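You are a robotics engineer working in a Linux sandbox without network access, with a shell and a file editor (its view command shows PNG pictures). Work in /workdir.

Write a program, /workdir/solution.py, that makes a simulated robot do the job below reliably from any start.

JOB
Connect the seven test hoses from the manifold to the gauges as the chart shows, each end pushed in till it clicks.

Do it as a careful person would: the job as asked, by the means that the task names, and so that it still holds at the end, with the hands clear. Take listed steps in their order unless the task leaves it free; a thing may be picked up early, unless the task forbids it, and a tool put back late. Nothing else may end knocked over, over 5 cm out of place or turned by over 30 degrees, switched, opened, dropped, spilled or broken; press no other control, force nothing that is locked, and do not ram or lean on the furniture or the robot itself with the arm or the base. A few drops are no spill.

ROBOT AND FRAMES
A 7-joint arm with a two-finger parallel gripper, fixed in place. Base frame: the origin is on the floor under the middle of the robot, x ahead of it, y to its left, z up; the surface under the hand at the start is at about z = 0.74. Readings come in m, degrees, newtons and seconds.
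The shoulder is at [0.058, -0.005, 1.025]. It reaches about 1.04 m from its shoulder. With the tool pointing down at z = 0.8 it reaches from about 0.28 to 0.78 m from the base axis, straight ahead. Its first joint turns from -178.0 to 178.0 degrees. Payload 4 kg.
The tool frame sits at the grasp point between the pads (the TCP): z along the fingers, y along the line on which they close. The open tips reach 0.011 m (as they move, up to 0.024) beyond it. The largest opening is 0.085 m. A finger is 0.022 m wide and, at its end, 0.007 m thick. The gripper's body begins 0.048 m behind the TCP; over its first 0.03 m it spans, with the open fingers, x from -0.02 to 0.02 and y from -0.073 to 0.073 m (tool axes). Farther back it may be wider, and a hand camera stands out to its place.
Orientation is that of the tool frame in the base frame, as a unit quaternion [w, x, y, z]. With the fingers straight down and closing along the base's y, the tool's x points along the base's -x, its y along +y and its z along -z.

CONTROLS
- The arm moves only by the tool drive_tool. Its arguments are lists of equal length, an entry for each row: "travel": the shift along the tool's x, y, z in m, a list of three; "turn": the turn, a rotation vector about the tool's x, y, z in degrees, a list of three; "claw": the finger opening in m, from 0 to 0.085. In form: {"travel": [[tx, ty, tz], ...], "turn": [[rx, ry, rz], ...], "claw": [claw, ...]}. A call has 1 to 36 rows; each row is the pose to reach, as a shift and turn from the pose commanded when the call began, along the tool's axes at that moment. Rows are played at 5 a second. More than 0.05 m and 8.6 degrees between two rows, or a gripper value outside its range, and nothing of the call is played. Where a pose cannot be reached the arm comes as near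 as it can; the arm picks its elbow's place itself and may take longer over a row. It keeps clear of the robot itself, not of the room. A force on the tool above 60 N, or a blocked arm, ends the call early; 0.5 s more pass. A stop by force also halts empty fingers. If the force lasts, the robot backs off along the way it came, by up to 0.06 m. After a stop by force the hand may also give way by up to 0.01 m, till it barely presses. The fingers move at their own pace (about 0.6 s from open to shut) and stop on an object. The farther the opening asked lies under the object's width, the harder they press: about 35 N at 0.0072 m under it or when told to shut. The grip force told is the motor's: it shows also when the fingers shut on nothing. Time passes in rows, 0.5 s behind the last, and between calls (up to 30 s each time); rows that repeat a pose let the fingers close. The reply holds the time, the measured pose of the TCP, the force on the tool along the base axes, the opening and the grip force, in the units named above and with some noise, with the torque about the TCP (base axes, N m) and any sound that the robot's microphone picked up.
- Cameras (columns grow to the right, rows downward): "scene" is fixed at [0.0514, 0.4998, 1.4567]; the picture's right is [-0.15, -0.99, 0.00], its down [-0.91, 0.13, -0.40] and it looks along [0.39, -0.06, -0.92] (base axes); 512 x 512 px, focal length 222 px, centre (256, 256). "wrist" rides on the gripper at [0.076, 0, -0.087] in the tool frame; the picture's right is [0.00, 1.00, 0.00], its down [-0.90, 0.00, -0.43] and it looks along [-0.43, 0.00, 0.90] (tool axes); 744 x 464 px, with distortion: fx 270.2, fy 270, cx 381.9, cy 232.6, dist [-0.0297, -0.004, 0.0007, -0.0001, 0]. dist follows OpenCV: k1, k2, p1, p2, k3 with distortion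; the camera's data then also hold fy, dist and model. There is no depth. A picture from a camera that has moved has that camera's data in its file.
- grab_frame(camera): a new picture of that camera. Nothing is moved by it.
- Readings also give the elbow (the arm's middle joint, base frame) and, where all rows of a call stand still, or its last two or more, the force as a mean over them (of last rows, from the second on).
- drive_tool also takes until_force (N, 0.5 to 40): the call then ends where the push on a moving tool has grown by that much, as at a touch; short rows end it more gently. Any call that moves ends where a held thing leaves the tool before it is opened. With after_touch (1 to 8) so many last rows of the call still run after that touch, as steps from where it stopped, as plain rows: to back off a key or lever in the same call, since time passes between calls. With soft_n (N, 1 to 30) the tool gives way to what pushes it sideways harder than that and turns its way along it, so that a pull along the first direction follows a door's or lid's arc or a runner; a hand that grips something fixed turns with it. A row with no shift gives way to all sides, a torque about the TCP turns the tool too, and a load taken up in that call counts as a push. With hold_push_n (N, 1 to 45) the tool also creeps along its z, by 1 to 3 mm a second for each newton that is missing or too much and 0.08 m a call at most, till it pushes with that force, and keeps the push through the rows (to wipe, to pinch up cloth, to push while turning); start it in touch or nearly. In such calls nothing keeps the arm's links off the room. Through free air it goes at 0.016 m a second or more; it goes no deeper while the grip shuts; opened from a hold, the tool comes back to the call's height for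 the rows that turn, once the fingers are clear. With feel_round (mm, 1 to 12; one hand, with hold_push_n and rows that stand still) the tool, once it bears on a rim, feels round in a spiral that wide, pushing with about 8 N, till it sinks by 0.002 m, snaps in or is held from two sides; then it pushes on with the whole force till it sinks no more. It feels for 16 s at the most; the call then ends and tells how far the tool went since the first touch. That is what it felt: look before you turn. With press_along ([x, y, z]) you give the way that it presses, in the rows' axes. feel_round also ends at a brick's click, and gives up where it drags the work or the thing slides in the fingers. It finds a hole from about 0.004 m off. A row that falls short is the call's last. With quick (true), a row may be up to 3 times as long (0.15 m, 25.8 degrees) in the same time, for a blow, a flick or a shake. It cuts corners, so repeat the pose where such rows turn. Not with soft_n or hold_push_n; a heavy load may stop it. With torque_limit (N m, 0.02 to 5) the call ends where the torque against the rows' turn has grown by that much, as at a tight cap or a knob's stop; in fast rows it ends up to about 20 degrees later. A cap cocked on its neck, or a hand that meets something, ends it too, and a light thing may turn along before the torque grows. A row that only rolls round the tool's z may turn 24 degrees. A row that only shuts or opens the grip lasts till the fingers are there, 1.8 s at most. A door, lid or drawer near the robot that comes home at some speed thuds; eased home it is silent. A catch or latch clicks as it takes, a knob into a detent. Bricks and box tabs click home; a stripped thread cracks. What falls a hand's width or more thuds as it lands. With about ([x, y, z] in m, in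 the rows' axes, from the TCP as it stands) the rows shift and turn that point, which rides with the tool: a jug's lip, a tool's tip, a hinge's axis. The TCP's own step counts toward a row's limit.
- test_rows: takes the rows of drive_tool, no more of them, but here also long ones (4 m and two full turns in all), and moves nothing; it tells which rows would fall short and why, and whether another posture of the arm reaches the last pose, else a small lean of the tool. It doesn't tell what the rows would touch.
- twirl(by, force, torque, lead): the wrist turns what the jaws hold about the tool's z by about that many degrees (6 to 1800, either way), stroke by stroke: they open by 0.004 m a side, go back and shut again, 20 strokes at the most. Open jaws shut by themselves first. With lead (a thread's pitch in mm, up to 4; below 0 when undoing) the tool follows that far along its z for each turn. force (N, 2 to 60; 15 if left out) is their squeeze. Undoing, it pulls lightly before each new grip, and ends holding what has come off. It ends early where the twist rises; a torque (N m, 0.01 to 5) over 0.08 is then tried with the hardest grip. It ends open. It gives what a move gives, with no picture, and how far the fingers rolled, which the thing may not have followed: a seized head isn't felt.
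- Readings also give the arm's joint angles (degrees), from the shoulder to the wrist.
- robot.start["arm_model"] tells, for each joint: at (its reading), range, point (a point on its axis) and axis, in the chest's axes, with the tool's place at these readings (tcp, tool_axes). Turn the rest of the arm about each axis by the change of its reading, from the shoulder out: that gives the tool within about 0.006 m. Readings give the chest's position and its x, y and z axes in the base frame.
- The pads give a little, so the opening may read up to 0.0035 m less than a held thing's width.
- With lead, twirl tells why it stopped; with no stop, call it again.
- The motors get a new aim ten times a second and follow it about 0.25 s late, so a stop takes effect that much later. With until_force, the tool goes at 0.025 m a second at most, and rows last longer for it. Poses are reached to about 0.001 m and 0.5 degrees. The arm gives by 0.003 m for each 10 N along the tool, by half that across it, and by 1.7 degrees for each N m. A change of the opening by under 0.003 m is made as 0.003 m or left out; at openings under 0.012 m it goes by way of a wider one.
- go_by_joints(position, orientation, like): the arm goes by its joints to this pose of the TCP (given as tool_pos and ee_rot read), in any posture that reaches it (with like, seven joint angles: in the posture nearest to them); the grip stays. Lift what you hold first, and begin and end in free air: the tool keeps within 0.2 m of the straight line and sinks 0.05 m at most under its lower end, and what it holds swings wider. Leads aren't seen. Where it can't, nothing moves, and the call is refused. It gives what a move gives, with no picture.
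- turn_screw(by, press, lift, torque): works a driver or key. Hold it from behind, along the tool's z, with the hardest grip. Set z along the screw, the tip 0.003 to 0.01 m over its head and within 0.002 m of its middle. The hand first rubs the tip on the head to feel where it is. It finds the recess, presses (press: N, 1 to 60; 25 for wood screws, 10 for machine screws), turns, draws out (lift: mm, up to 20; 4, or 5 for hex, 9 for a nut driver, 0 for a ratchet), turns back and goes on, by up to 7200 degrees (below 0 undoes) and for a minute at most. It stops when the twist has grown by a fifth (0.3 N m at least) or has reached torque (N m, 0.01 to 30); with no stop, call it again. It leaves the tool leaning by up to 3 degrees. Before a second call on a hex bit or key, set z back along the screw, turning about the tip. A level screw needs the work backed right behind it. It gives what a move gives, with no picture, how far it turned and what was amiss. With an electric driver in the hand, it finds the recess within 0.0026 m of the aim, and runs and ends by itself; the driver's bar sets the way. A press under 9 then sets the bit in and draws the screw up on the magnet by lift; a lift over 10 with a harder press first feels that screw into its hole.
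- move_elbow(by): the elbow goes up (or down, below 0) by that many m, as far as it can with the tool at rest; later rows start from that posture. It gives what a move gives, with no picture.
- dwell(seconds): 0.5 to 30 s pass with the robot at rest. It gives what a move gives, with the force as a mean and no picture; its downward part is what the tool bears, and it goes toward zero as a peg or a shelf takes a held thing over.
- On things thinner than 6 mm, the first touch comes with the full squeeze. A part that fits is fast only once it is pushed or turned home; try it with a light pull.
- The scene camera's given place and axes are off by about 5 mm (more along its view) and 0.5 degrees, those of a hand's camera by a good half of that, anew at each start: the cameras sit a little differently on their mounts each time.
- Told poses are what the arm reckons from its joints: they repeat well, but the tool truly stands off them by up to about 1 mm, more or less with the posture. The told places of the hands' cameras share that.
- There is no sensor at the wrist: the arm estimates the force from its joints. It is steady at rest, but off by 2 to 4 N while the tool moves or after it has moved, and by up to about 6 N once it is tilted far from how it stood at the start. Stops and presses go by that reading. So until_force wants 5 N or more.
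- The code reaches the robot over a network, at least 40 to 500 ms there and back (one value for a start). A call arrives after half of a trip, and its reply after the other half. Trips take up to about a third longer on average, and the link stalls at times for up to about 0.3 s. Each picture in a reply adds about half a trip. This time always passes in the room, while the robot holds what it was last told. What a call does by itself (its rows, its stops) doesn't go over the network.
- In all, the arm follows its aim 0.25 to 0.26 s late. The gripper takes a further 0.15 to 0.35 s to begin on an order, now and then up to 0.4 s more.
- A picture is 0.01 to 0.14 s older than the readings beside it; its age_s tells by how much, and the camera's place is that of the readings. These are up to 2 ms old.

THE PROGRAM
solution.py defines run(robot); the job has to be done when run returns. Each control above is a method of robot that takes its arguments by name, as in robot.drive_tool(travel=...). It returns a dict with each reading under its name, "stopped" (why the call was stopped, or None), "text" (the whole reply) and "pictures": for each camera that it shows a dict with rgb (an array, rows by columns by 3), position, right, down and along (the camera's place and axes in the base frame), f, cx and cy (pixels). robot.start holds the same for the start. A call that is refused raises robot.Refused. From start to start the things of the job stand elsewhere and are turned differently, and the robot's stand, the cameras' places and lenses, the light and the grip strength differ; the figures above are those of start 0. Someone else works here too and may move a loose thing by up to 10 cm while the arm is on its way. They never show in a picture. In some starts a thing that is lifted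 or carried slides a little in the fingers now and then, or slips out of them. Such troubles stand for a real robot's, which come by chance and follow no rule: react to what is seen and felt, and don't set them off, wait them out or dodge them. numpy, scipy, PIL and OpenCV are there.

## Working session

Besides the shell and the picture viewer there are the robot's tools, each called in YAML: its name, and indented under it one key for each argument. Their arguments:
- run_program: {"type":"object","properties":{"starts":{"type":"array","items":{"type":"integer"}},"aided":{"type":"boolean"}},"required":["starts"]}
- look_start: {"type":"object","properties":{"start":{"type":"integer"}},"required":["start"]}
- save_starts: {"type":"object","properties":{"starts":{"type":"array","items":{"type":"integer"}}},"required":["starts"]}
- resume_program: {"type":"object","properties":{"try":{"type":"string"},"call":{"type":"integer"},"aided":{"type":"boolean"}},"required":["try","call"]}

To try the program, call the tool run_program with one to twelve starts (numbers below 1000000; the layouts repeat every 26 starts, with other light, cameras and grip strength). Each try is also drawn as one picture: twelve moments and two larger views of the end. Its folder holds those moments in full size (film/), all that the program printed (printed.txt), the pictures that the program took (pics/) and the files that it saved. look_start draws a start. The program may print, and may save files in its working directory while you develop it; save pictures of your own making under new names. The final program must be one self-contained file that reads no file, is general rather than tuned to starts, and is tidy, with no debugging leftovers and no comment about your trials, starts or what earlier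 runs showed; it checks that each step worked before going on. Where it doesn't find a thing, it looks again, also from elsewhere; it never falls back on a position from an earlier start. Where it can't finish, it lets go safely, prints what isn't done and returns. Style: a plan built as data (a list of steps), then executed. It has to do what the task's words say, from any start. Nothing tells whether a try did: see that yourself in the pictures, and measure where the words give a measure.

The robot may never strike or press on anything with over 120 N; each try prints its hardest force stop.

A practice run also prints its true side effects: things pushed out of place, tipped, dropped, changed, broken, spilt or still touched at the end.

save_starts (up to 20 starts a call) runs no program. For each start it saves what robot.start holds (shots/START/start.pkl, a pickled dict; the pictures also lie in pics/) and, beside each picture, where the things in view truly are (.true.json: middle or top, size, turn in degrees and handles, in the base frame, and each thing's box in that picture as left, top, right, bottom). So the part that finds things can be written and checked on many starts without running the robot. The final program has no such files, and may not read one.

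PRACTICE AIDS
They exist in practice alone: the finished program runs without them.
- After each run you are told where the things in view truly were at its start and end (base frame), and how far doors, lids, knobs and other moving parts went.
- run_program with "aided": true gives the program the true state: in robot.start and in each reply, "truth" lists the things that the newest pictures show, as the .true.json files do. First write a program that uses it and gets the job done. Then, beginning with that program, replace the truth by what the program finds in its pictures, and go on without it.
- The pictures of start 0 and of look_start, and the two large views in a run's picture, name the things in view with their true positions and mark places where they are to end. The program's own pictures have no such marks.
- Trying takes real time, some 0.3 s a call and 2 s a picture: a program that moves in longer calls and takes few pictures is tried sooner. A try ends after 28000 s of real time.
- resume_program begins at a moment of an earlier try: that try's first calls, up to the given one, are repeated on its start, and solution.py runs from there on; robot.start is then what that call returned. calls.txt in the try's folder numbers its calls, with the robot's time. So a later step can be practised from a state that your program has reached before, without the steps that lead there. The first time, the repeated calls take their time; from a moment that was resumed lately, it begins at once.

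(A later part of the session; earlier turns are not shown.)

```bash
cd /workdir && cat src/c_picture.py src/d_bench.py
```

```text
# ---------------------------------------------------------------- pictures

def sample(image, uv):
    """Bilinear values of an image at pixel positions of any shape."""
    flat = np.asarray(uv, np.float32).reshape(-1, 2)
    padded = np.zeros((-(-max(len(flat), 1) // 1024) * 1024, 2), np.float32)
    padded[:len(flat)] = flat
    values = cv2.remap(image, padded.reshape(-1, 1024, 2), None, cv2.INTER_LINEAR, borderValue=0)
    return values.reshape(-1, *image.shape[2:])[:len(flat)].reshape(uv.shape[:-1] + image.shape[2:])


class Picture:
    """A picture with its camera's lens and place."""

    def __init__(self, data):
        self.rgb = np.array(data["rgb"], np.float32)
        self.focal = np.array([data["f"], data.get("fy", data["f"])])
        self.centre = np.array([data["cx"], data["cy"]])
        self.dist = np.array(data.get("dist", np.zeros(5)), float)
        axes = np.stack([data["right"], data["down"], data["along"]], 1)
        self.told = Pose(np.array(data["position"], float), Rotation.from_matrix(axes).as_matrix())
        self.position, self.axes = self.told
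        self.clear = np.ones(self.rgb.shape[:2], np.float32)
        self.tool = None
        self.maps = {}

    def remount(self, error):
        """Allow for a shift and turn of the camera on its mount."""
        self.position = self.told.p + self.told.R @ error[:3]
        self.axes = self.told.R @ Rotation.from_rotvec(error[3:]).as_matrix()

    def hide_fingers(self, opening):
        """Mark the part of the picture that the gripper covers."""
        outline = np.array([(-2, 22), (9, 22), (17, 7), (17, -14), (33, -18), (64, -70), (-50, -70), (-50, -47),
                            (-7, -47), (-7, -18), (-2, -16)]) / 1000
        for side in (-1, 1):
            points = np.c_[np.full(len(outline), 0.011), side * (outline[:, 0] + opening / 2), outline[:, 1]]
            uv = self.project(self.tool.p + points @ self.tool.R.T)
            cv2.fillPoly(self.clear, [uv.round().astype(np.int32)], 0)

    def project(self, points):
        local = ((points - self.position) @ self.axes).astype(np.float32)
        depth = np.maximum(local[..., 2], 1e-3)
        x, y = local[..., 0] / depth, local[..., 1] / depth
        k1, k2, p1, p2, k3 = self.dist.tolist()
        r2 = np.minimum(x * x + y * y, 4.0)
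        scale = 1 + r2 * (k1 + r2 * (k2 + r2 * k3)) + 2 * (p1 * y + p2 * x)
        (fx, fy), (cx, cy) = self.focal.tolist(), self.centre.tolist()
        return np.stack([(x * scale + p2 * r2) * fx + cx, (y * scale + p1 * r2) * fy + cy], -1)

    def shows(self, uv):
        """Whether pixels lie in the picture and beside the fingers."""
        return sample(self.clear, uv) > 0.99

    def rays(self, uv):
        lens = np.array([[self.focal[0], 0, self.centre[0]], [0, self.focal[1], self.centre[1]], [0, 0, 1]])
        flat = cv2.undistortPointsIter(np.asarray(uv, float).reshape(-1, 1, 2), lens, self.dist, None, None,
                                       (cv2.TERM_CRITERIA_COUNT, 12, 0))[:, 0]
        return unit(np.c_[flat, np.ones(len(flat))] @ self.axes.T)

    def tones(self):
        """Log colours, in which an edge looks the same in light and shade."""
        if "tones" not in self.maps:
            self.maps["tones"] = np.log(cv2.GaussianBlur(self.rgb, (0, 0), 0.6) + 25)
        return self.maps["tones"]

    def tint(self, colour):
        """How strongly each pixel has a hose's colour, from 0 to about 1."""
        if colour not in self.maps:
            rgb = cv2.GaussianBlur(self.rgb, (0, 0), 0.7)
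            warm, green = rgb[..., 0] - rgb[..., 1], rgb[..., 1] - rgb[..., 2]
            saturation = np.hypot(warm, green) / (rgb.max(2) + 15)
            if colour in HUES:
                off = abs((np.degrees(np.arctan2(green, warm)) - HUES[colour] + 180) % 360 - 180)
                width = 13 if colour in ("red", "orange") else 24
                tint = np.clip((saturation - 0.06) / 0.33, 0, 1.2) * np.clip((width - off) / 6 + 0.5, 0, 1)
            else:
                level, pure = (rgb.min(2), 225) if colour == "white" else (255 - rgb.max(2), 215)
                ground = cv2.medianBlur(np.clip(level, 0, 255).astype(np.uint8), 31).astype(np.float32)
                ground = np.minimum(ground, cv2.morphologyEx(level, cv2.MORPH_OPEN, np.ones((9, 9))))
                full = np.clip(pure - ground, 25, 80)
                tint = np.clip((level - ground - 3) / full, 0, 1.2) * np.clip((0.28 - saturation) / 0.1, 0, 1)
            self.maps[colour] = tint.astype(np.float32)
        return self.maps[colour]


# ---------------------------------------------------------------- the bench

class Bench:
    """Where the manifold and the gauge box stand."""

    def __init__(self, x, y, yaw):
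        self.origin = np.array([x, y, TABLE])
        self.yaw = yaw
        self.ey = heading(yaw)
        self.ex = np.cross(self.ey, UP)
        self.axes = np.stack([self.ex, self.ey, UP], 1)
        self.ports = self.world([[(i - 3) * PORT_PITCH, row, PORT_HEIGHT] for row in (0, GAUGE_ROW) for i in range(7)])

    def world(self, points):
        return self.origin + np.asarray(points) @ self.axes.T

    def local(self, points):
        return (points - self.origin) @ self.axes

    def surface(self, points):
        """The height of the table or fixture under points."""
        x, y, _ = np.moveaxis(self.local(points), -1, 0)
        manifold = PORT_HEIGHT * (abs(y + 0.002) < 0.027)
        gauges = np.interp(y, [0.1, 0.162, 0.235, 0.255], [PORT_HEIGHT, PORT_HEIGHT, 0.095, 0.095], 0, 0)
        return TABLE + (abs(x) < 0.162) * (manifold + gauges)


def spot_gauge_box(picture):
    """The bench pose that best explains the blue in a picture, and its score (0 to 1)."""
    red, green, blue = np.moveaxis(picture.rgb + 8, 2, 0)
    blueness = np.clip(((blue - red) / (blue + red) - 0.08) / 0.12, 0, 1) * (blue > green)
    unseen = np.ones_like(blueness)
    xs = np.arange(-3, 4) * PORT_PITCH
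    groups = [(1.0, [(1.1 * x, y, z) for x in xs for y, z in ((0.15, 0.042), (0.167, 0.047), (0.245, 0.095))]),
              (-0.5, [(x, 0.195, 0.08) for x in xs]),
              (-0.8, [(x, 0, 0.042) for x in xs] + [(x, 0.29, 0.095) for x in xs[::2]]
               + [(x, y, 0.02) for x in (-0.195, 0.195) for y in (0.11, 0.15, 0.2)])]
    bearing, radius, skew = combinations(
        np.radians(np.arange(-130, 130, 1.0)), np.arange(0.33, 0.8, 0.01), np.radians(np.arange(-40, 41, 4.0)))
    origin, ey = heading(bearing) * radius[:, None] + TABLE * UP, heading(bearing + skew)
    ex = np.cross(ey, UP)
    score = np.zeros(len(origin))
    for weight, points in groups:
        for x, y, z in points:
            uv = picture.project(origin + x * ex + y * ey + z * UP)
            score += weight / len(points) * (sample(blueness, uv) + 0.5 * (weight < 0) * (1 - sample(unseen, uv)))
    best = score.argmax()
    return Bench(*origin[best, :2], bearing[best] + skew[best]), score[best]


def hole_map(picture, points, step):
    """How much each point of a grid looks like a dark port in its bright nut."""
    light = np.log(sample(picture.rgb[..., :2].sum(2), picture.project(points)) + 30)
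    n = int(0.008 / step)
    radius = np.hypot(*np.mgrid[-n:n + 1, -n:n + 1]) * step
    hole, rim, nut = (np.clip((r - radius) / step + 0.5, 0, 1) for r in (0.0042, 0.0048, 0.007))
    kernel = (nut - rim) / (nut - rim).sum() - hole / hole.sum()
    return cv2.filter2D(light, -1, kernel.astype(np.float32))


def match_ports(picture, rough):
    """The bench pose near a rough one at which the fourteen ports match best, and its score."""
    step, middle = 0.001, np.array([0, GAUGE_ROW / 2, PORT_HEIGHT])
    grid = lattice(rough.world(middle), rough.ex, rough.ey, 0.22, 0.15, step)
    holes = cv2.GaussianBlur(np.clip(hole_map(picture, grid, step), 0, 0.6), (0, 0), 1.5)
    shifts = lattice(np.zeros(2), *np.eye(2), 0.05, 0.05, 0.002).reshape(-1, 2)
    best = (-1,)
    for skew in np.arange(-14, 14.1, 0.75):
        pattern = ((rough.local(rough.ports) - middle) @ turn(UP, skew).T)[:, :2]
        for scale in (0.975, 1.0, 1.025):
            score = sample(holes, (scale * pattern + shifts[:, None] + [0.22, 0.15]) / step).mean(1)
            best = max(best, (score.max(), skew, *shifts[score.argmax()]))
    score, skew, x, y = best
    origin = rough.world(middle + [x, y, 0] - turn(UP, skew) @ middle)
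    return Bench(*origin[:2], rough.yaw + np.radians(skew)), score


def spot_port(picture, port, reach):
    """The pixel of the empty port within reach of where it is expected, or None."""
    step, rim = 0.0004, 20
    grid = lattice(port, *np.eye(3)[:2], reach + rim * step, reach + rim * step, step)
    if not picture.shows(picture.project(grid[::4, ::4])).all():
        return None
    holes, grid = hole_map(picture, grid, step)[rim:-rim, rim:-rim], grid[rim:-rim, rim:-rim]
    if holes[1:-1, 1:-1].max() < max(holes.max(), 0.4):
        return None
    weight = np.maximum(holes - 0.85 * holes.max(), 0)[..., None]
    return picture.project((weight * grid).sum((0, 1)) / weight.sum())


def calibrate(pictures, rough):
    """The bench pose and the hand camera's mounting error that fit the ports seen in all pictures."""
    def misfit(values):
        ports = Bench(*values[:3]).ports
        for picture in pictures:
            picture.remount(values[3:])
        errors = [picture.project(ports[k]) - uv for picture, k, uv in sightings]
        return np.concatenate(errors + [values[3:] * [60, 60, 30, 50, 50, 50]])

    def slopes(values):
        return np.stack([misfit(values + d) - misfit(values - d) for d in 1e-4 * np.eye(9)], 1) / 2e-4

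    values = np.r_[rough.origin[:2], rough.yaw, np.zeros(6)]
    for reach in (0.009, 0.004):
        sightings = [(picture, k, spot_port(picture, port, reach))
                     for picture in pictures for k, port in enumerate(Bench(*values[:3]).ports)]
        sightings = [sighting for sighting in sightings if sighting[2] is not None]
        if len(sightings) < 30:
            raise Setback("too few ports were seen")
        values = optimize.least_squares(misfit, values, slopes, loss="cauchy", f_scale=0.5).x
        error = np.median(abs(misfit(values)))
    if error > 0.5:
        raise Setback("the ports that were seen do not fit together")
    return Bench(*values[:3]), values[3:]
```

```bash
cd /workdir && cat src/e1_hose.py src/e2_grasp.py
```

```text
# ---------------------------------------------------------------- hoses and plugs

LOOSE_CUES = {"hex outline": 0.2, "hex ridges": 0.1, "hex end": 0.1, "hex blots": -0.2, "nose": 0.1, "tip": 0.05,
              "ferrule": 0.1, "hose edges": 0.1, "collar edge": 0.05, "hose": 0.25, "collar": 0.1, "collar ends": 0.15,
              "tinted ferrule": -0.12, "tinted hex": -0.08}
HELD_CUES = {"hex ridges": 0.25, "hex end": 0.15, "hex back": 0.1, "hex blots": -0.25, "nose": 0.25, "tip": 0.1,
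             "ferrule": 0.1, "ferrule end": 0.08, "hose edges": 0.05, "collar sides": 0.07}


def across(way, upward=UP):
    """Two unit vectors square to a direction: one sideways, one upward."""
    first = unit(np.cross(upward + [1e-4, 2e-4, 0], way))
    return first, np.cross(way, first)


def hose_match(pictures, colour, points, ways):
    """How well the pictures show a hose of this colour running through points, from 0 to 1."""
    total, weight = 0.0, 0.0
    for picture in pictures:
        side = 0.005 * unit(np.cross(ways, points - picture.position))
        uv = picture.project(np.stack([points, points + side, points - side]))
        middle, left, right = sample(picture.tint(colour), uv)
        seen = picture.shows(uv[0])
        total = total + seen * np.sqrt(np.clip(middle - 0.8 * np.maximum(left, right), 0, 1) + 0.01)
        weight = weight + seen
    return ((total + 0.15) / (weight + 0.6)) ** 2


def trace_hose(pictures, colour, start, way, ceiling, goal=None, step=0.006, beam=300):
    """Follow a hose in space from one ferrule, perhaps to a known upright one. Gives its points and how well each showed."""
    bends = np.radians([0] + [9] * 6 + [19] * 6 + [31] * 6)[:, None]
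    around = np.radians([0] + [*range(0, 360, 60), *range(30, 360, 60), *range(0, 360, 60)])[:, None]
    paths, seen, ways, gain = start[None, None], np.ones((1, 1)), way[None], np.zeros(1)
    for left in np.arange(round(HOSE_LENGTH / step))[::-1] * step:
        first, second = (axis[:, None] for axis in across(ways))
        ways = np.cos(bends) * ways[:, None] + np.sin(bends) * (np.cos(around) * first + np.sin(around) * second)
        points = paths[:, -1, None] + step * ways
        match = hose_match(pictures, colour, points, ways)
        height = points[..., 2] - TABLE
        astray = 100 * over(0.002, height) + 8 * over(height, ceiling)
        if goal is not None:
            to_goal = goal + min(left, 0.018) * UP - points
            detour = 0.02 * (1 - dot(unit(to_goal), ways)) * (left > 0.03)
            astray += 15 * over(np.linalg.norm(to_goal, axis=-1) + detour, over(left, 0.018) + 0.008)
        gain = (gain[:, None] + 0.7 * np.tanh(match / 0.4) - 0.9 * bends[:, 0] ** 2 - astray).ravel()
        points, ways, match = points.reshape(-1, 3), ways.reshape(-1, 3), match.ravel()
        order = np.argsort(-gain)[:8 * beam]
        cells = np.round(np.c_[points[order] / 0.0025, ways[order] / 0.3]) @ 307.0 ** np.arange(6)
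        keep = order[np.sort(np.unique(cells, return_index=True)[1])[:beam]]
        parents = keep // len(bends)
        paths = np.concatenate([paths[parents], points[keep, None]], 1)
        seen, ways, gain = np.c_[seen[parents], match[keep]], ways[keep], gain[keep]
    return paths[0], seen[0]


def plug_cues(picture, colour, centre, way, roll, weights, upward=UP):
    """For plug poses, how well one picture shows their outline and colours, and what its word is worth.

    At a roll of zero, a flat of the hexagon faces upward.
    """
    sight = centre - picture.position
    side = unit(np.cross(way, sight))
    front = np.cross(way, side)
    axes = np.stack([way, side, front], 1) / 1000
    pixel = np.linalg.norm(sight, axis=1)[:, None, None] / picture.focal[0]
    first, second = across(way, upward)
    twist = (roll + np.arctan2(dot(front, first), dot(front, second)) + np.pi / 6) % (np.pi / 3) - np.pi / 6
    twist = np.degrees(twist)[:, None]

    def surface(along, radius, angle):
        """Points on the plug: mm along it, mm from its axis, degrees from the side that faces the camera."""
        local = np.broadcast_arrays(along, radius * np.sin(np.radians(angle)), radius * np.cos(np.radians(angle)))
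        return centre[:, None] + np.stack(local, -1) @ axes

    def contrast(one, other):
        uv = picture.project(np.stack([one, other]))
        one, other = sample(picture.tones(), uv)
        seen = picture.shows(uv).all(0)
        jump = np.linalg.norm(((one - other) * seen[..., None]).sum(1), axis=1) / np.maximum(seen.sum(1), 1)
        return np.where(seen.any(1), jump / (jump + 0.2), 0.4)

    def edge(points, normal):
        return contrast(points + pixel * normal[:, None], points - pixel * normal[:, None])

    def sides(along, radius, angles=(-90, 90)):
        return np.mean([edge(surface(np.array(along), radius, angle), side) for angle in angles], 0)

    def tint(along, radius, angle):
        uv = picture.project(surface(np.array(along), np.array(radius), np.array(angle)))
        return np.where(picture.shows(uv), np.minimum(sample(picture.tint(colour), uv), 1), 0.4).mean(1)

    def face(along, angles):
        """Points on the hexagon's flats."""
        angles = np.array(angles)
        return surface(along, 7.5 / np.cos(np.radians((angles + 30) % 60 - 30)), twist + angles)

    stub, hexagon = [-27.5, -30, -33], [-6, -1, 5, 10]
    cues = {
        "hex outline": lambda: sides(hexagon, 8.66, (twist - 90, twist + 90)),
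        "hex ridges": lambda: (sides([-6, -3, 0], 8.66, (twist - 30, twist + 30))
                               + sides([4, 7, 10], 8.66, (twist - 30, twist + 30))) / 2,
        "hex end": lambda: np.mean([edge(face(12.2, [a - 12, a + 12]), way) for a in (-60, 0, 60)], 0),
        "hex back": lambda: np.mean([edge(face(-8.2, [a - 12, a + 12]), way) for a in (-60, 0, 60)], 0),
        "hex blots": lambda: np.mean([contrast(face(a, [b]), face(a + 5, [-b])) for a in (-6, -1, 5) for b in (-15, 15)], 0),
        "nose": lambda: sides([17, 19, 21, 23], 3.5),
        "tip": lambda: edge(surface(25, 2.6, np.array([-40, 0, 40])), way),
        "ferrule": lambda: sides([-23, -20, -17], 4.4),
        "ferrule end": lambda: edge(surface(-24.6, 4.4, np.array([-50, -25, 0, 25, 50])), way),
        "hose edges": lambda: sides(stub, 2.3),
        "collar edge": lambda: edge(face(-8.5, [-55, -28, 0, 28, 55]), way),
        "collar sides": lambda: sides([-11.7, -10.3], 6),
        "hose": lambda: tint(stub, 0, 0) - 0.8 * np.maximum(tint(stub, 6, -90), tint(stub, 6, 90)),
        "collar": lambda: tint(-11, 6, [-30, 0, 30]),
        "collar ends": lambda: np.minimum(tint(-11, 6, [-55, -70]), tint(-11, 6, [55, 70])),
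        "tinted ferrule": lambda: tint([-22.5, -22.5, -20, -20], 4.4, [-15, 15, -30, 30]),
        "tinted hex": lambda: tint([-5, -5, -5, 3], 7.5, [-40, 0, 40, 0]),
    }
    in_view = picture.shows(picture.project(surface(np.arange(-30, 30, 10), 0, 0))).mean(1)
    score = sum(weight * cues[name]() for name, weight in weights.items())
    return score, in_view ** 2 / np.maximum(pixel[:, 0, 0], 0.0007)


def plug_match(pictures, colour, centre, way, roll, weights=LOOSE_CUES):
    """How well plug poses explain the pictures: about 0.7 for a plug, under 0.45 for anything else."""
    total, weight = 0.0, 250.0
    for picture in pictures:
        if picture.shows(picture.project(centre)).any():
            score, worth = plug_cues(picture, colour, centre, way, roll, weights)
            total, weight = total + worth * score, weight + worth
    return total / weight + np.zeros(len(centre))


def climb(score, spread, rounds, count):
    """The values that score best, found by sampling around the best so far."""
    random = np.random.default_rng(0)
    mean, cover = np.zeros(len(spread)), np.diag(np.square(spread))
    for _ in range(rounds):
        tries = random.multivariate_normal(mean, cover, count)
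        scores = score(tries)
        best = tries[np.argsort(-scores)[:count // 8]]
        cover = 0.75 * (best - mean).T @ (best - mean) / len(best) + 0.15 * cover
        mean = best.mean(0)
    return mean, float(scores.max())


def varied(plug, changes, upward=UP):
    """Centres and directions of a plug shifted along, beside and above itself and turned sideways and upward."""
    axes = np.stack([plug.way, *across(plug.way, upward)])
    return plug.centre + changes[..., :3] @ axes, unit(plug.way + changes[..., 3:5] @ axes[1:])


def fit_plug(pictures, colour, guess, spread=1.0, count=160):
    """Refine the pose of a loose plug."""
    def score(changes):
        centres, ways = varied(guess, changes)
        lowest = centres[:, 2] + np.minimum(0.013 * ways[:, 2] - 0.006, 0.025 * ways[:, 2] - 0.002)
        return plug_match(pictures, colour, centres, ways, changes[:, 5]) - 30 * np.maximum(TABLE - lowest, 0)

    change, best = climb(score, np.r_[spread * np.array([0.003, 0.0015, 0.0015, 0.14, 0.14]), 0.5], 9, count)
    return Plug(*varied(guess, change), best)


def fit_held(picture, guess, play):
    """Refine the pose (tool frame) of a plug in the fingers. Toward the camera it is given only some play."""
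    spread = np.array([0.003, 0.0005, 0.001 * play, 0.07, 0.1 * play, 0.25])
    vary = partial(varied, guess._replace(centre=guess.centre * [1, 0, 1]), upward=np.array([1.0, 0, 0]))

    def score(changes):
        centres, ways, _ = in_base(Plug(*vary(changes), 0), picture.tool)
        match = plug_cues(picture, None, centres, ways, changes[:, 5], HELD_CUES, picture.tool.R[:, 0])[0]
        return match - 0.004 * np.square(changes / spread).sum(1)

    change, best = climb(score, spread, 14, 1200)
    return Plug(*vary(change), best)


def best_plugs(pictures, colour, centres, ways, count):
    """The best few distinct plugs among many guesses, each refined."""
    score = plug_match(pictures, colour, centres, ways, 0.0)
    plugs = []
    while len(plugs) < count and score.max() > 0:
        k = score.argmax()
        plugs.append(fit_plug(pictures, colour, Plug(centres[k], ways[k], 0)))
        score[(np.linalg.norm(centres - centres[k], axis=1) < 0.012) & (ways @ ways[k] > 0.7)] = 0
    return sorted(plugs, key=lambda plug: -plug.score)


def follow_hose(pictures, colour, plug, ceiling):
    """The hose that leaves a known plug, with the plug at its other end."""
    points, seen = trace_hose(pictures, colour, plug.centre - 0.025 * plug.way, -plug.way, ceiling)
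    random = np.random.default_rng(0)
    ends = random.integers(len(points) - 9, len(points), 900)
    ways = unit(unit(points[ends] - points[ends - 2]) + random.normal(0, 0.2, (900, 3)))
    centres = points[ends] + ways * random.uniform(0.022, 0.04, (900, 1)) + random.normal(0, 0.001, (900, 3))
    return Hose(points, seen, [plug] + best_plugs(pictures, colour, centres, ways, 2)[:1])


def rating(hose):
    """How sure a found hose is: about 3 for a true one."""
    return 2 * hose.seen.mean() + sum(plug.score for plug in hose.plugs) if hose else 0.0


def tinted(pictures, colour, points):
    """Those of the points that two or more pictures show, mostly in this colour."""
    tint, seen = np.zeros((2, len(points)))
    for picture in pictures:
        uv = picture.project(points)
        tint, seen = tint + sample(picture.tint(colour) * picture.clear, uv), seen + picture.shows(uv)
    return points[(tint > 0.35 * (0.5 + seen)) & (seen > 1)]


def find_plugs(pictures, colour, bench):
    """The likeliest plugs of this colour that lie or lean anywhere on the bench. Lettering passes for black and white."""
    grid = lattice(bench.world([0, 0.11, 0]), bench.ex, bench.ey, 0.6, 0.33, 0.0025).reshape(-1, 3)
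    grid[:, 2] = bench.surface(grid)
    grid = grid[(grid[:, 2] == TABLE) | (colour in HUES)]
    grid = np.vstack([tinted(pictures, colour, grid + height * UP) for height in np.arange(0.005, 0.045, 0.007)])
    ways = heading(np.radians(np.arange(0, 360, 15.0)))
    points, ways = np.repeat(grid, len(ways), 0), np.tile(ways, (len(grid), 1))
    slope = over(points[:, 2] - bench.surface(points), 0.005)[:, None] / 0.05
    ways = np.sqrt(1 - slope ** 2) * ways - slope * UP
    for back in (0, 0.007, 0.014):
        if len(points):
            keep = hose_match(pictures, colour, points - back * ways, ways) > 0.25
            points, ways = points[keep], ways[keep]
    plugs = best_plugs(pictures, colour, points + 0.028 * ways + 0.001 * UP, ways, 5) if len(points) else []
    return [plug for plug in plugs if plug.score > 0.42]


def find_hose(pictures, colour, bench, ceiling=0.012):
    """A loose hose of this colour anywhere on the bench, or None."""
    hoses = [follow_hose(pictures, colour, plug, ceiling) for plug in find_plugs(pictures, colour, bench)[:3]]
    return max(hoses, key=rating, default=None)


# ---------------------------------------------------------------- grasps

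Grasp = namedtuple("Grasp", "tilt roll depth claw flip")
READY = 0.03
FINGERTIP = 0.0244
PAD = np.array([-0.006, 0, 0.021])
SQUARE = Grasp(np.radians(56), 0, 0, 0.028, 1)


def grasp_pose(plug, grasp):
    """The tool pose that takes a plug by its hexagon, leaning back over the hose. Either may be arrays.

    The depth tells how far the gripping point of the pads lies past the plug's axis.
    """
    tilt, roll, depth, _, flip = (np.asarray(value, float)[..., None] for value in grasp)
    side, up = across(plug.way)
    normal = np.cos(roll) * up + np.sin(roll) * side
    axes = frame(np.sin(tilt) * plug.way - np.cos(tilt) * normal, flip * (np.cos(tilt) * plug.way + np.sin(tilt) * normal))
    return Pose(plug.centre - depth * normal - axes @ PAD, axes)


def settled(plug):
    """A plug that seems to lie flat on the table, laid exactly so."""
    if abs(plug.way[2]) > 0.1 or plug.centre[2] > TABLE + 0.0105:
        return plug
    return Plug(at_height(plug.centre, 0.0075), unit(plug.way * [1, 1, 0]), plug.score)


def in_tool(plug, tool):
    return Plug(tool.R.T @ (plug.centre - tool.p), tool.R.T @ plug.way, plug.score)


def in_base(held, tool):
    return Plug(tool.p + (tool.R @ held.centre[..., None])[..., 0], (tool.R @ held.way[..., None])[..., 0], held.score)


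def tip_of(plug):
    return plug.centre + 0.025 * plug.way


def holding(held, tip, way, lean):
    """The tool pose that puts a held plug's tip at a place, pointing one way, with the hand on the side of lean."""
    axes = frame(way, lean) @ frame(held.way, -UP).T
    return Pose(tip - axes @ tip_of(held), axes)


def pushing_grip():
    """A plug in the tool frame when the fingers are shut on its ferrule, their corners behind the hexagon."""
    way = np.array([np.sin(np.radians(40)), 0, np.cos(np.radians(40))])
    return Plug(np.array([0.011, 0, FINGERTIP]) + 0.012 * way, way, 1.0)
```

```bash
cd /workdir && cat src/f_room.py src/g_motion.py src/h_finder.py
```

```text
# ---------------------------------------------------------------- clearance

FINGER = [(x, y, z, 0) for x in (-11, 0, 11) for y in (0, 7) for z in (24, 14)] + [
    (x * side, y, z, radius) for side in (-1, 1)
    for x, y, z, radius in ((4, 7, 2, 8), (4, 7, -13, 8), (6, 20, -28, 12), (6, 8, -40, 13), (6, 34, -55, 14))]
BODY = [(0, -25, -70, 22), (0, 0, -70, 22), (0, 25, -70, 22), (85, -10, -95, 22), (85, 10, -95, 22),
        (55, 0, -100, 18), (55, -25, -150, 27), (55, 25, -150, 27), (-42, 0, -98, 25)] + [
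    (0, 0, z, 46) for z in range(-115, -340, -40)]


def hand_balls(opening):
    """Centres (tool frame) and radii of balls that make up the hand."""
    fingers = [(x, side * (y + 500 * opening), z, radius) for x, y, z, radius in FINGER for side in (-1, 1)]
    balls = np.array(fingers + BODY) / 1000
    return balls[:, :3], balls[:, 3]


def outside(*beyond):
    """Signed distance from a box, given how far points lie beyond it along each axis."""
    beyond = np.stack(np.broadcast_arrays(*beyond))
    return np.linalg.norm(np.maximum(beyond, 0), axis=0) + np.minimum(beyond.max(0), 0)


def hose_gap(points, hoses):
    """Distance from hoses and their loose plugs."""
    gap = np.full(points.shape[:-1], 0.1)
    plugs = [plug.centre + along * plug.way for hose in hoses for plug in hose.plugs
             for along in (-0.017, -0.007, 0.002, 0.009, 0.018)]
    for cloud, radius in (([point for hose in hoses for point in hose.points], 0.0025), (plugs, 0.008)):
        if cloud:
            gap = np.minimum(gap, spatial.cKDTree(cloud).query(points, distance_upper_bound=0.11)[0] - radius)
    return gap


def without(hose, handle):
    """A hose less the plug or stretch that is to be taken."""
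    along = (hose.points - handle.centre) @ handle.way
    beside = np.linalg.norm(hose.points - handle.centre - along[:, None] * handle.way, axis=1)
    return Hose(hose.points[(abs(along) > 0.045) | (beside > 0.004 + 0.25 * abs(along))], None,
                [plug for plug in hose.plugs if np.linalg.norm(plug.centre - handle.centre) > 0.008])


def guessed(points):
    """A hose that is believed to run through points, but has not been seen there."""
    return Hose(points, np.zeros(len(points)), [])


def arch(ferrule, other):
    return guessed(curve(ferrule, 0.17 * UP, other, 0.17 * UP))


def trailing(ferrule, end):
    return guessed(curve(ferrule, 0.09 * UP, end, 0.3 * (ferrule - end)))


def outline(hose):
    """The points of a hose and its plugs, and how well each showed."""
    plugs = [plug.centre + along * plug.way for plug in hose.plugs for along in np.arange(-0.018, 0.025, 0.006)]
    return np.vstack([hose.points, *plugs]), np.r_[hose.seen, np.full(len(plugs), 0.5)]


def crossings(upper, lower):
    """How many more times one hose passes over another than under it."""
    (a, a_seen), (b, b_seen) = outline(upper), outline(lower)
    apart = np.linalg.norm((a[:, None] - b)[..., :2], axis=-1)
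    places, count = ndimage.label(apart < 0.0075, np.ones((3, 3)))
    total = 0
    for i, j in ndimage.minimum_position(apart, places, range(1, count + 1)):
        if apart[i, j] < 0.0043:
            here, there = slice(max(i - 1, 0), i + 2), slice(max(j - 1, 0), j + 2)
            total += np.sign(125 * (a[here, 2].mean() - b[there, 2].mean()) + a_seen[here].min() - b_seen[there].min())
    return total


class Room:
    """What is known to be on the bench, and how far the hand stays from it."""

    def __init__(self, bench):
        self.bench = bench
        self.hoses = {}
        self.seated = {}
        self.misses = []

    def anchors(self, colour):
        return [port for port, owner in self.seated.items() if owner == colour]

    def seated_plug(self, port):
        return Plug(self.bench.ports[port] + 0.013 * UP, -UP, 1.0)

    def ferrule(self, port):
        return self.bench.ports[port] + 0.038 * UP

    def others(self, colour):
        return [hose for name, hose in self.hoses.items() if name != colour]

    def hindering(self, colour):
        """The loose hoses that lie on this one, or where it is to go."""
        route = np.linspace(*self.bench.ports[ENDS[colour]], 20)
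        own = self.hoses.get(colour)
        return [name for name, hose in self.hoses.items() if name != colour and not self.anchors(name)
                and (own and hose.plugs and crossings(hose, own) > 0
                     or np.linalg.norm((outline(hose)[0][:, None] - route)[..., :2], axis=-1).min() < 0.035)]

    def solid_gap(self, points):
        """Distance from the table, the fixtures, the seated plugs and the space left to the chart."""
        x, y, z = np.moveaxis(self.bench.local(points), -1, 0)
        ends = abs(x) - 0.162
        gaps = [z, outside(ends, abs(y + 0.002) - 0.027, z - PORT_HEIGHT),
                outside(ends, abs(y - 0.1775) - 0.0775, z - PORT_HEIGHT),
                np.maximum(outside(ends, abs(y - 0.2085) - 0.0465, z - 0.105),
                           0.81 * (z - PORT_HEIGHT) - 0.59 * (y - 0.162) - 0.012),
                outside(ends - 0.023, np.minimum(abs(y + 0.002), abs(y - 0.178)) - 0.012, z - 0.01),
                outside(abs(x) - 0.42, 0.89 * (0.27 + 0.5 * over(z, 0.08) - y), z - 0.36)]
        for u, v, _ in self.bench.local(self.bench.ports[list(self.seated)]):
            away = np.hypot(x - u, y - v)
            gaps += [outside(away - 0.0087, z - 0.064), outside(away - 0.0045, z - 0.08)]
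        return np.min(gaps, 0)

    def gaps(self, poses, opening, hoses):
        """For tool poses, the hand's least distance from solids, and that of its fingers and its body from hoses."""
        centres, radii = hand_balls(opening)
        points = poses.p[:, None] + centres @ poses.R.transpose(0, 2, 1)
        soft, fingers = hose_gap(points, hoses) - radii, centres[:, 2] > 0
        return (self.solid_gap(points) - radii).min(1), soft[:, fingers].min(1), soft[:, ~fingers].min(1)


# ---------------------------------------------------------------- moving about the bench

def tilted(facing, tilt, roll=0.0):
    """Tool axes with x toward facing, the fingers tipped that way by tilt and sideways by roll (radians)."""
    tilt, roll = np.asarray(tilt)[..., None], np.asarray(roll)[..., None]
    down = np.sin(roll) * np.cross(UP, facing) - np.cos(roll) * UP
    return frame(np.sin(tilt) * facing + np.cos(tilt) * down, facing)


class Mover:
    """Chooses poses and ways for the hand that the arm can reach and that are clear of the room."""

    def __init__(self, arm):
        self.arm, self.room = arm, None
        self.random = np.random.default_rng(0)
        arm.move(claw=READY)
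        self.sight = arm.look()

    def postures(self, poses):
        """Postures for tool poses, with a cost that is infinite out of reach and high near a limit."""
        q, reached = self.arm.joints.solve(poses.p, poses.R)
        _, _, swivel, elbow, twist, wrist, roll = abs(np.degrees(q)).T
        strain = (over(30, wrist) + over(wrist, 103) + over(30, elbow) + over(elbow, 130) + over(roll, 160)
                  + over(swivel, 15) / 5 + over(twist, 130)) / 15
        return q, np.where(reached, strain, np.inf)

    def inward(self, place):
        return unit((self.arm.joints.points[0] - place) * [1, 1, 0])

    def travel(self, goal, carried=None):
        """Go to a pose by the joints, by way of raised poses where the direct way is not clear."""
        arm, hoses = self.arm, self.room.others(carried)
        ends = [shifted(pose, rise * UP + over(rise, 0.1) * self.inward(pose.p) * (self.reach(pose) > 0.62))
                for pose in (arm.pose, goal) for rise in ((0.0, 0.04, 0.08, 0.13) if carried else (0.0, 0.06, 0.13, 0.22))]
        q, strain = self.postures(stacked(ends))
        q[0], strain[0] = arm.posture, 0
        routes = [list(dict.fromkeys([0, out, 4 + back, 4])) for out in range(4) for back in range(4)]
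        best = (-np.inf, None)
        for route in sorted(routes, key=lambda stops: (len(stops), sum(k % 4 for k in stops))):
            if np.isfinite(strain[route]).all():
                path = np.vstack([np.linspace(q[a], q[b], 25) for a, b in zip(route, route[1:])])
                solid, *soft = self.room.gaps(Pose(*arm.joints.forward(path)[:2]), arm.opening, hoses)
                soft = np.min(soft, 0)
                margin = min(solid.min() - min(0.03, 0.8 * solid[0], 0.8 * solid[-1]),
                             0.1 * (soft.min() - min(0.025, soft[0] - 0.003, soft[-1] - 0.003)), 0)
                best = max(best, (margin, route), key=lambda option: option[0])
                if margin == 0:
                    break
        if best[0] < -0.005:
            raise Setback("there is no clear way to a pose")
        for k in best[1][1:]:
            arm.swing(ends[k], q[k])

    def reach(self, poses):
        """How far the wrist is from the shoulder."""
        return np.linalg.norm(poses.p - 0.31 * poses.R[..., 2] - self.arm.joints.points[1], axis=-1)

    def view(self, spot, region, facing=None, leeway=0.03, count=500):
        """Take a picture of a region's points with the hand camera as near as can be to a spot."""
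        arm, random = self.arm, self.random
        facing = arm.pose.R[:, 0] if facing is None else facing
        veer = random.normal(0, 1, count) * random.choice([0.1, 0.5, 1.5], count)
        axes = tilted(heading(np.arctan2(facing[1], facing[0]) + veer), random.uniform(-0.35, 0.7, count),
                      random.normal(0, 0.25, count))
        inward = self.inward(spot)
        beyond = over(np.linalg.norm(spot - arm.joints.points[0]), 0.72)
        stray = random.normal(0, leeway, (count, 3)) + random.exponential(leeway, (count, 1)) * (inward + UP / 2)
        stray = 2 * random.random((count, 1)) ** 2 * stray + random.uniform(0, 1.5 * beyond, (count, 1)) * inward
        poses = Pose(spot + stray - axes @ arm.eye.p, axes)
        local = (region - poses.p[:, None]) @ axes
        uv = self.sight.project(self.sight.tool.p + local @ self.sight.tool.R.T)
        hidden = 1 - np.mean([self.sight.shows(uv + [0, down]) for down in (-20, 0, 20)], (0, 2))
        solid, *soft = self.room.gaps(poses, READY, self.room.others(None))
        cost = (8 * hidden + np.linalg.norm(stray, axis=1) / leeway / 2 + abs(veer) + 2 * (1 + axes[:, 2, 2])
                + np.linalg.norm(uv.mean(1) - self.sight.centre + [0, 90], axis=1) / 300)
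        cost[(solid < 0.025) | (np.min(soft, 0) < 0.025) | (self.reach(poses) > 0.72)] = np.inf
        order = np.argsort(cost)[:200]
        q, strain = self.postures(pick_out(poses, order))
        cost = cost[order] + strain + 0.3 * abs(q - arm.posture).max(1)
        for k in np.argsort(cost)[:4]:
            if np.isfinite(cost[k]):
                try:
                    self.travel(pick_out(poses, order[k]))
                    return arm.look()
                except Setback:
                    continue
        return None

    def views(self, spots, region, facing=None):
        """Pictures from those of the spots that can be reached."""
        pictures = [self.view(spot, region, facing) for spot in spots]
        return [picture for picture in pictures if picture]


# ---------------------------------------------------------------- looking for things

SURE = 2.15


def trimmed(hose):
    """A hose less the plugs that are in doubt."""
    return hose._replace(plugs=[plug for plug in hose.plugs if plug.score > 0.5])


def end_rating(hose):
    """How sure the free plug of a hose that is seated at one end is: about 1.2 for a true one."""
    return sum(plug.score + 0.4 * hose.seen[-22:].mean() + 0.25 * hose.seen.mean() for plug in hose.plugs)


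class Finder:
    """Keeps the room up to date by looking at it."""

    def __init__(self, mover):
        self.arm, self.mover = mover.arm, mover

    @property
    def room(self):
        return self.mover.room

    @property
    def bench(self):
        return self.room.bench

    def find_bench(self):
        """Find the ports, and from them how the hand camera sits on its mount."""
        arm, mover = self.arm, self.mover
        mover.room = Room(spot_gauge_box(arm.look("scene"))[0])
        overview = mover.view(self.bench.world([0, 0.08, 0.38]), self.bench.ports, self.bench.ey)
        bench, score = match_ports(overview, self.bench) if overview else (None, 0)
        if score < 0.25:
            raise Setback("the ports are not where the gauge box seemed to be")
        mover.room = Room(bench)
        spots = (((-0.1, 0.05, 0.24), (-0.7, 0.7)), ((0, 0.11, 0.22), (0, 1)), ((0.1, 0.05, 0.24), (0.7, 0.7)),
                 ((0, -0.05, 0.26), (0, 1)))
        pictures = [mover.view(bench.world(spot), bench.ports, bench.axes[:, :2] @ facing) for spot, facing in spots]
        bench, arm.mount = calibrate([overview, *filter(None, pictures)], bench)
        mover.room = Room(bench)
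        table = lattice(bench.world([0, 0.05, 0]), bench.ex, bench.ey, 0.4, 0.1, 0.005)
        uv = overview.project(table[abs(bench.local(table)[..., 0]) > 0.2])
        grey = np.median(sample(overview.rgb, uv[overview.shows(uv)]), 0)
        arm.balance = arm.balance * grey.mean() / grey

    def survey(self, colours):
        """Look over the whole bench for these loose hoses."""
        bench, found = self.bench, {}
        for side in (-1, 1):
            pictures = []
            for x, y in ((0.3, -0.13), (0.18, -0.04), (0.32, 0.04), (0.18, 0.11), (0.3, 0.19))[::side]:
                strip = lattice(bench.world([side * 0.26, y, 0]), bench.ex, bench.ey, 0.16, 0.08, 0.04)
                pictures += self.mover.views([bench.world([side * x, y, 0.27])], strip.reshape(-1, 3), bench.ey)
            for colour in colours:
                hose = find_hose(pictures, colour, bench)
                if rating(hose) > max(rating(found.get(colour)), 1.9):
                    found[colour] = hose
        self.room.hoses.update({colour: trimmed(hose) for colour, hose in found.items()})
        return found

    def refresh(self, pictures, spared):
        """Find again those loose hoses that the pictures no longer show where they were."""
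        for colour, hose in list(self.room.hoses.items()):
            if colour != spared and not self.room.anchors(colour):
                seen = np.sum([picture.shows(picture.project(hose.points)) for picture in pictures], 0) > 1
                match = hose_match(pictures, colour, hose.points, unit(np.gradient(hose.points, axis=0)))
                if seen.sum() > 15 and (match[seen] < 0.2).mean() > 0.35:
                    hose = find_hose(pictures, colour, self.bench)
                    if rating(hose) > SURE:
                        self.room.hoses[colour] = trimmed(hose)

    def look_around(self, middle, region, facing, height, radius, count):
        """Pictures of a region from spots on a ring above its middle."""
        angles = np.arctan2(facing[1], facing[0]) + np.pi / 2 + np.arange(count) * 2 * np.pi / count
        return self.mover.views([*(at_height(middle, height) + radius * heading(angles))], region, facing)

    def locate_loose(self, colour):
        """Find a loose hose where it was last known, else anywhere. Gives the pictures that show it."""
        room, bench = self.room, self.bench
        for height, sure, ceiling in ((0.2, SURE, 0.012), (0.3, SURE, 0.08), (None, None, None), (0.22, 1.75, 0.08)):
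            hose = room.hoses.get(colour)
            if height is None:
                self.survey([colour])
            elif hose:
                tips = [tip_of(plug) for plug in hose.plugs]
                middle = np.mean([*tips, hose.points.mean(0)], 0)
                facing = unit(sum(plug.way for plug in hose.plugs) + 0.7 * bench.ey)
                region = np.vstack([hose.points[::8], *tips * 3])
                if not tips:
                    height, region = height + 0.05, np.vstack([region + 0.06 * heading(k * np.pi / 2) for k in range(4)])
                pictures = self.look_around(middle, region, facing, height, 0.4 * height, 2 if height < 0.27 else 3)
                hose = find_hose(pictures, colour, bench, ceiling)
                if rating(hose) > 1.75:
                    room.hoses[colour] = trimmed(hose)
                if rating(hose) > sure:
                    self.refresh(pictures, colour)
                    return pictures
        raise Setback(f"the {colour} hose was not found")

    def free_ends(self, pictures, colour, port):
        """The ways in which a hose may run from its seated end: as traced from there, and from each plug in sight."""
        hose = follow_hose(pictures, colour, self.room.seated_plug(port), 0.13)
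        hoses = [hose._replace(plugs=hose.plugs[1:])]
        for plug in find_plugs(pictures, colour, self.bench)[:2]:
            if 0.03 < np.linalg.norm(plug.centre - self.bench.ports[port]) < 0.39:
                points, seen = trace_hose(pictures, colour, plug.centre - 0.025 * plug.way, -plug.way, 0.13, self.room.ferrule(port))
                hoses.append(Hose(points[::-1], seen[::-1], [plug]))
        return [hose._replace(plugs=[plug for plug in hose.plugs if plug.score > 0.65 or not self.deceptive(plug.centre)])
                for hose in hoses]

    def deceptive(self, point):
        """Whether a point lies on the lettering of the gauge box, or where the fingers have found no plug before."""
        x, y, z = self.bench.local(point)
        return (abs(x) < 0.17 and 0.095 < y < 0.125 and z < 0.052
                or any(np.linalg.norm(point - miss) < 0.02 for miss in self.room.misses))

    def locate_free_end(self, colour, port):
        """Follow a hose from its seated end to its other plug. Gives the pictures that show it."""
        bench, room, top = self.bench, self.room, self.bench.ports[port]
        end = room.hoses[colour].points[-1]
        away = unit((end - top) * [1, 1, 0])
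        side = np.cross(UP, away)
        region = np.array([end + along * away + beside * side for along in (-0.08, 0, 0.08) for beside in (-0.07, 0.07)]
                          + [top, top + 0.12 * UP, (top + end) / 2 + 0.1 * UP])
        pictures = self.mover.views([at_height(end, 0.26) - 0.03 * away + 0.09 * k * side for k in (-1, 1)], region, bench.ey)
        for attempt in range(4):
            hoses = self.free_ends(pictures, colour, port)
            hose = max(hoses, key=end_rating)
            if end_rating(hose) > 0.87 and hose.plugs[0].score > 0.6 - 0.03 * attempt:
                break
            rooted = hoses[0].seen[:25].mean() > 0.35
            hose = hoses[0]._replace(plugs=[])
            if attempt == 3 and not rooted:
                raise Setback(f"the free end of the {colour} hose was not found")
            if attempt < 3:
                middle = hose.points[-3] if rooted else top + 0.14 * heading(attempt * 2.1 + bench.yaw)
                region = lattice(middle, bench.ex, bench.ey, 0.08, 0.08, 0.08).reshape(-1, 3)
                height = 0.22 + 0.04 * attempt if rooted else 0.36
                pictures = pictures[-4:] + self.look_around(middle, region, heading(bench.yaw + attempt), height, 0.09, 2)
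        room.hoses[colour] = hose
        self.refresh(pictures, colour)
        return pictures

    def find_pulled_plugs(self):
        """After plugs were heard to come out, find the ports that have lost them."""
        bench, room = self.bench, self.room
        spots = [bench.world([x, y, 0.33]) for x, y in ((-0.13, -0.06), (0, -0.1), (0.13, -0.06), (0.17, 0.12), (-0.17, 0.12))]
        pictures = self.mover.views(spots, bench.ports, bench.ey)
        holes = {port: sum(spot_port(picture, bench.ports[port], 0.003) is not None for picture in pictures)
                 for port in room.seated}
        for port in sorted(holes, key=holes.get, reverse=True)[:self.arm.pops]:
            if holes[port] > 1:
                del room.seated[port]
        self.arm.pops = 0

    def locate(self, colour):
        ports = self.room.anchors(colour)
        return self.locate_free_end(colour, ports[0]) if ports else self.locate_loose(colour)
```

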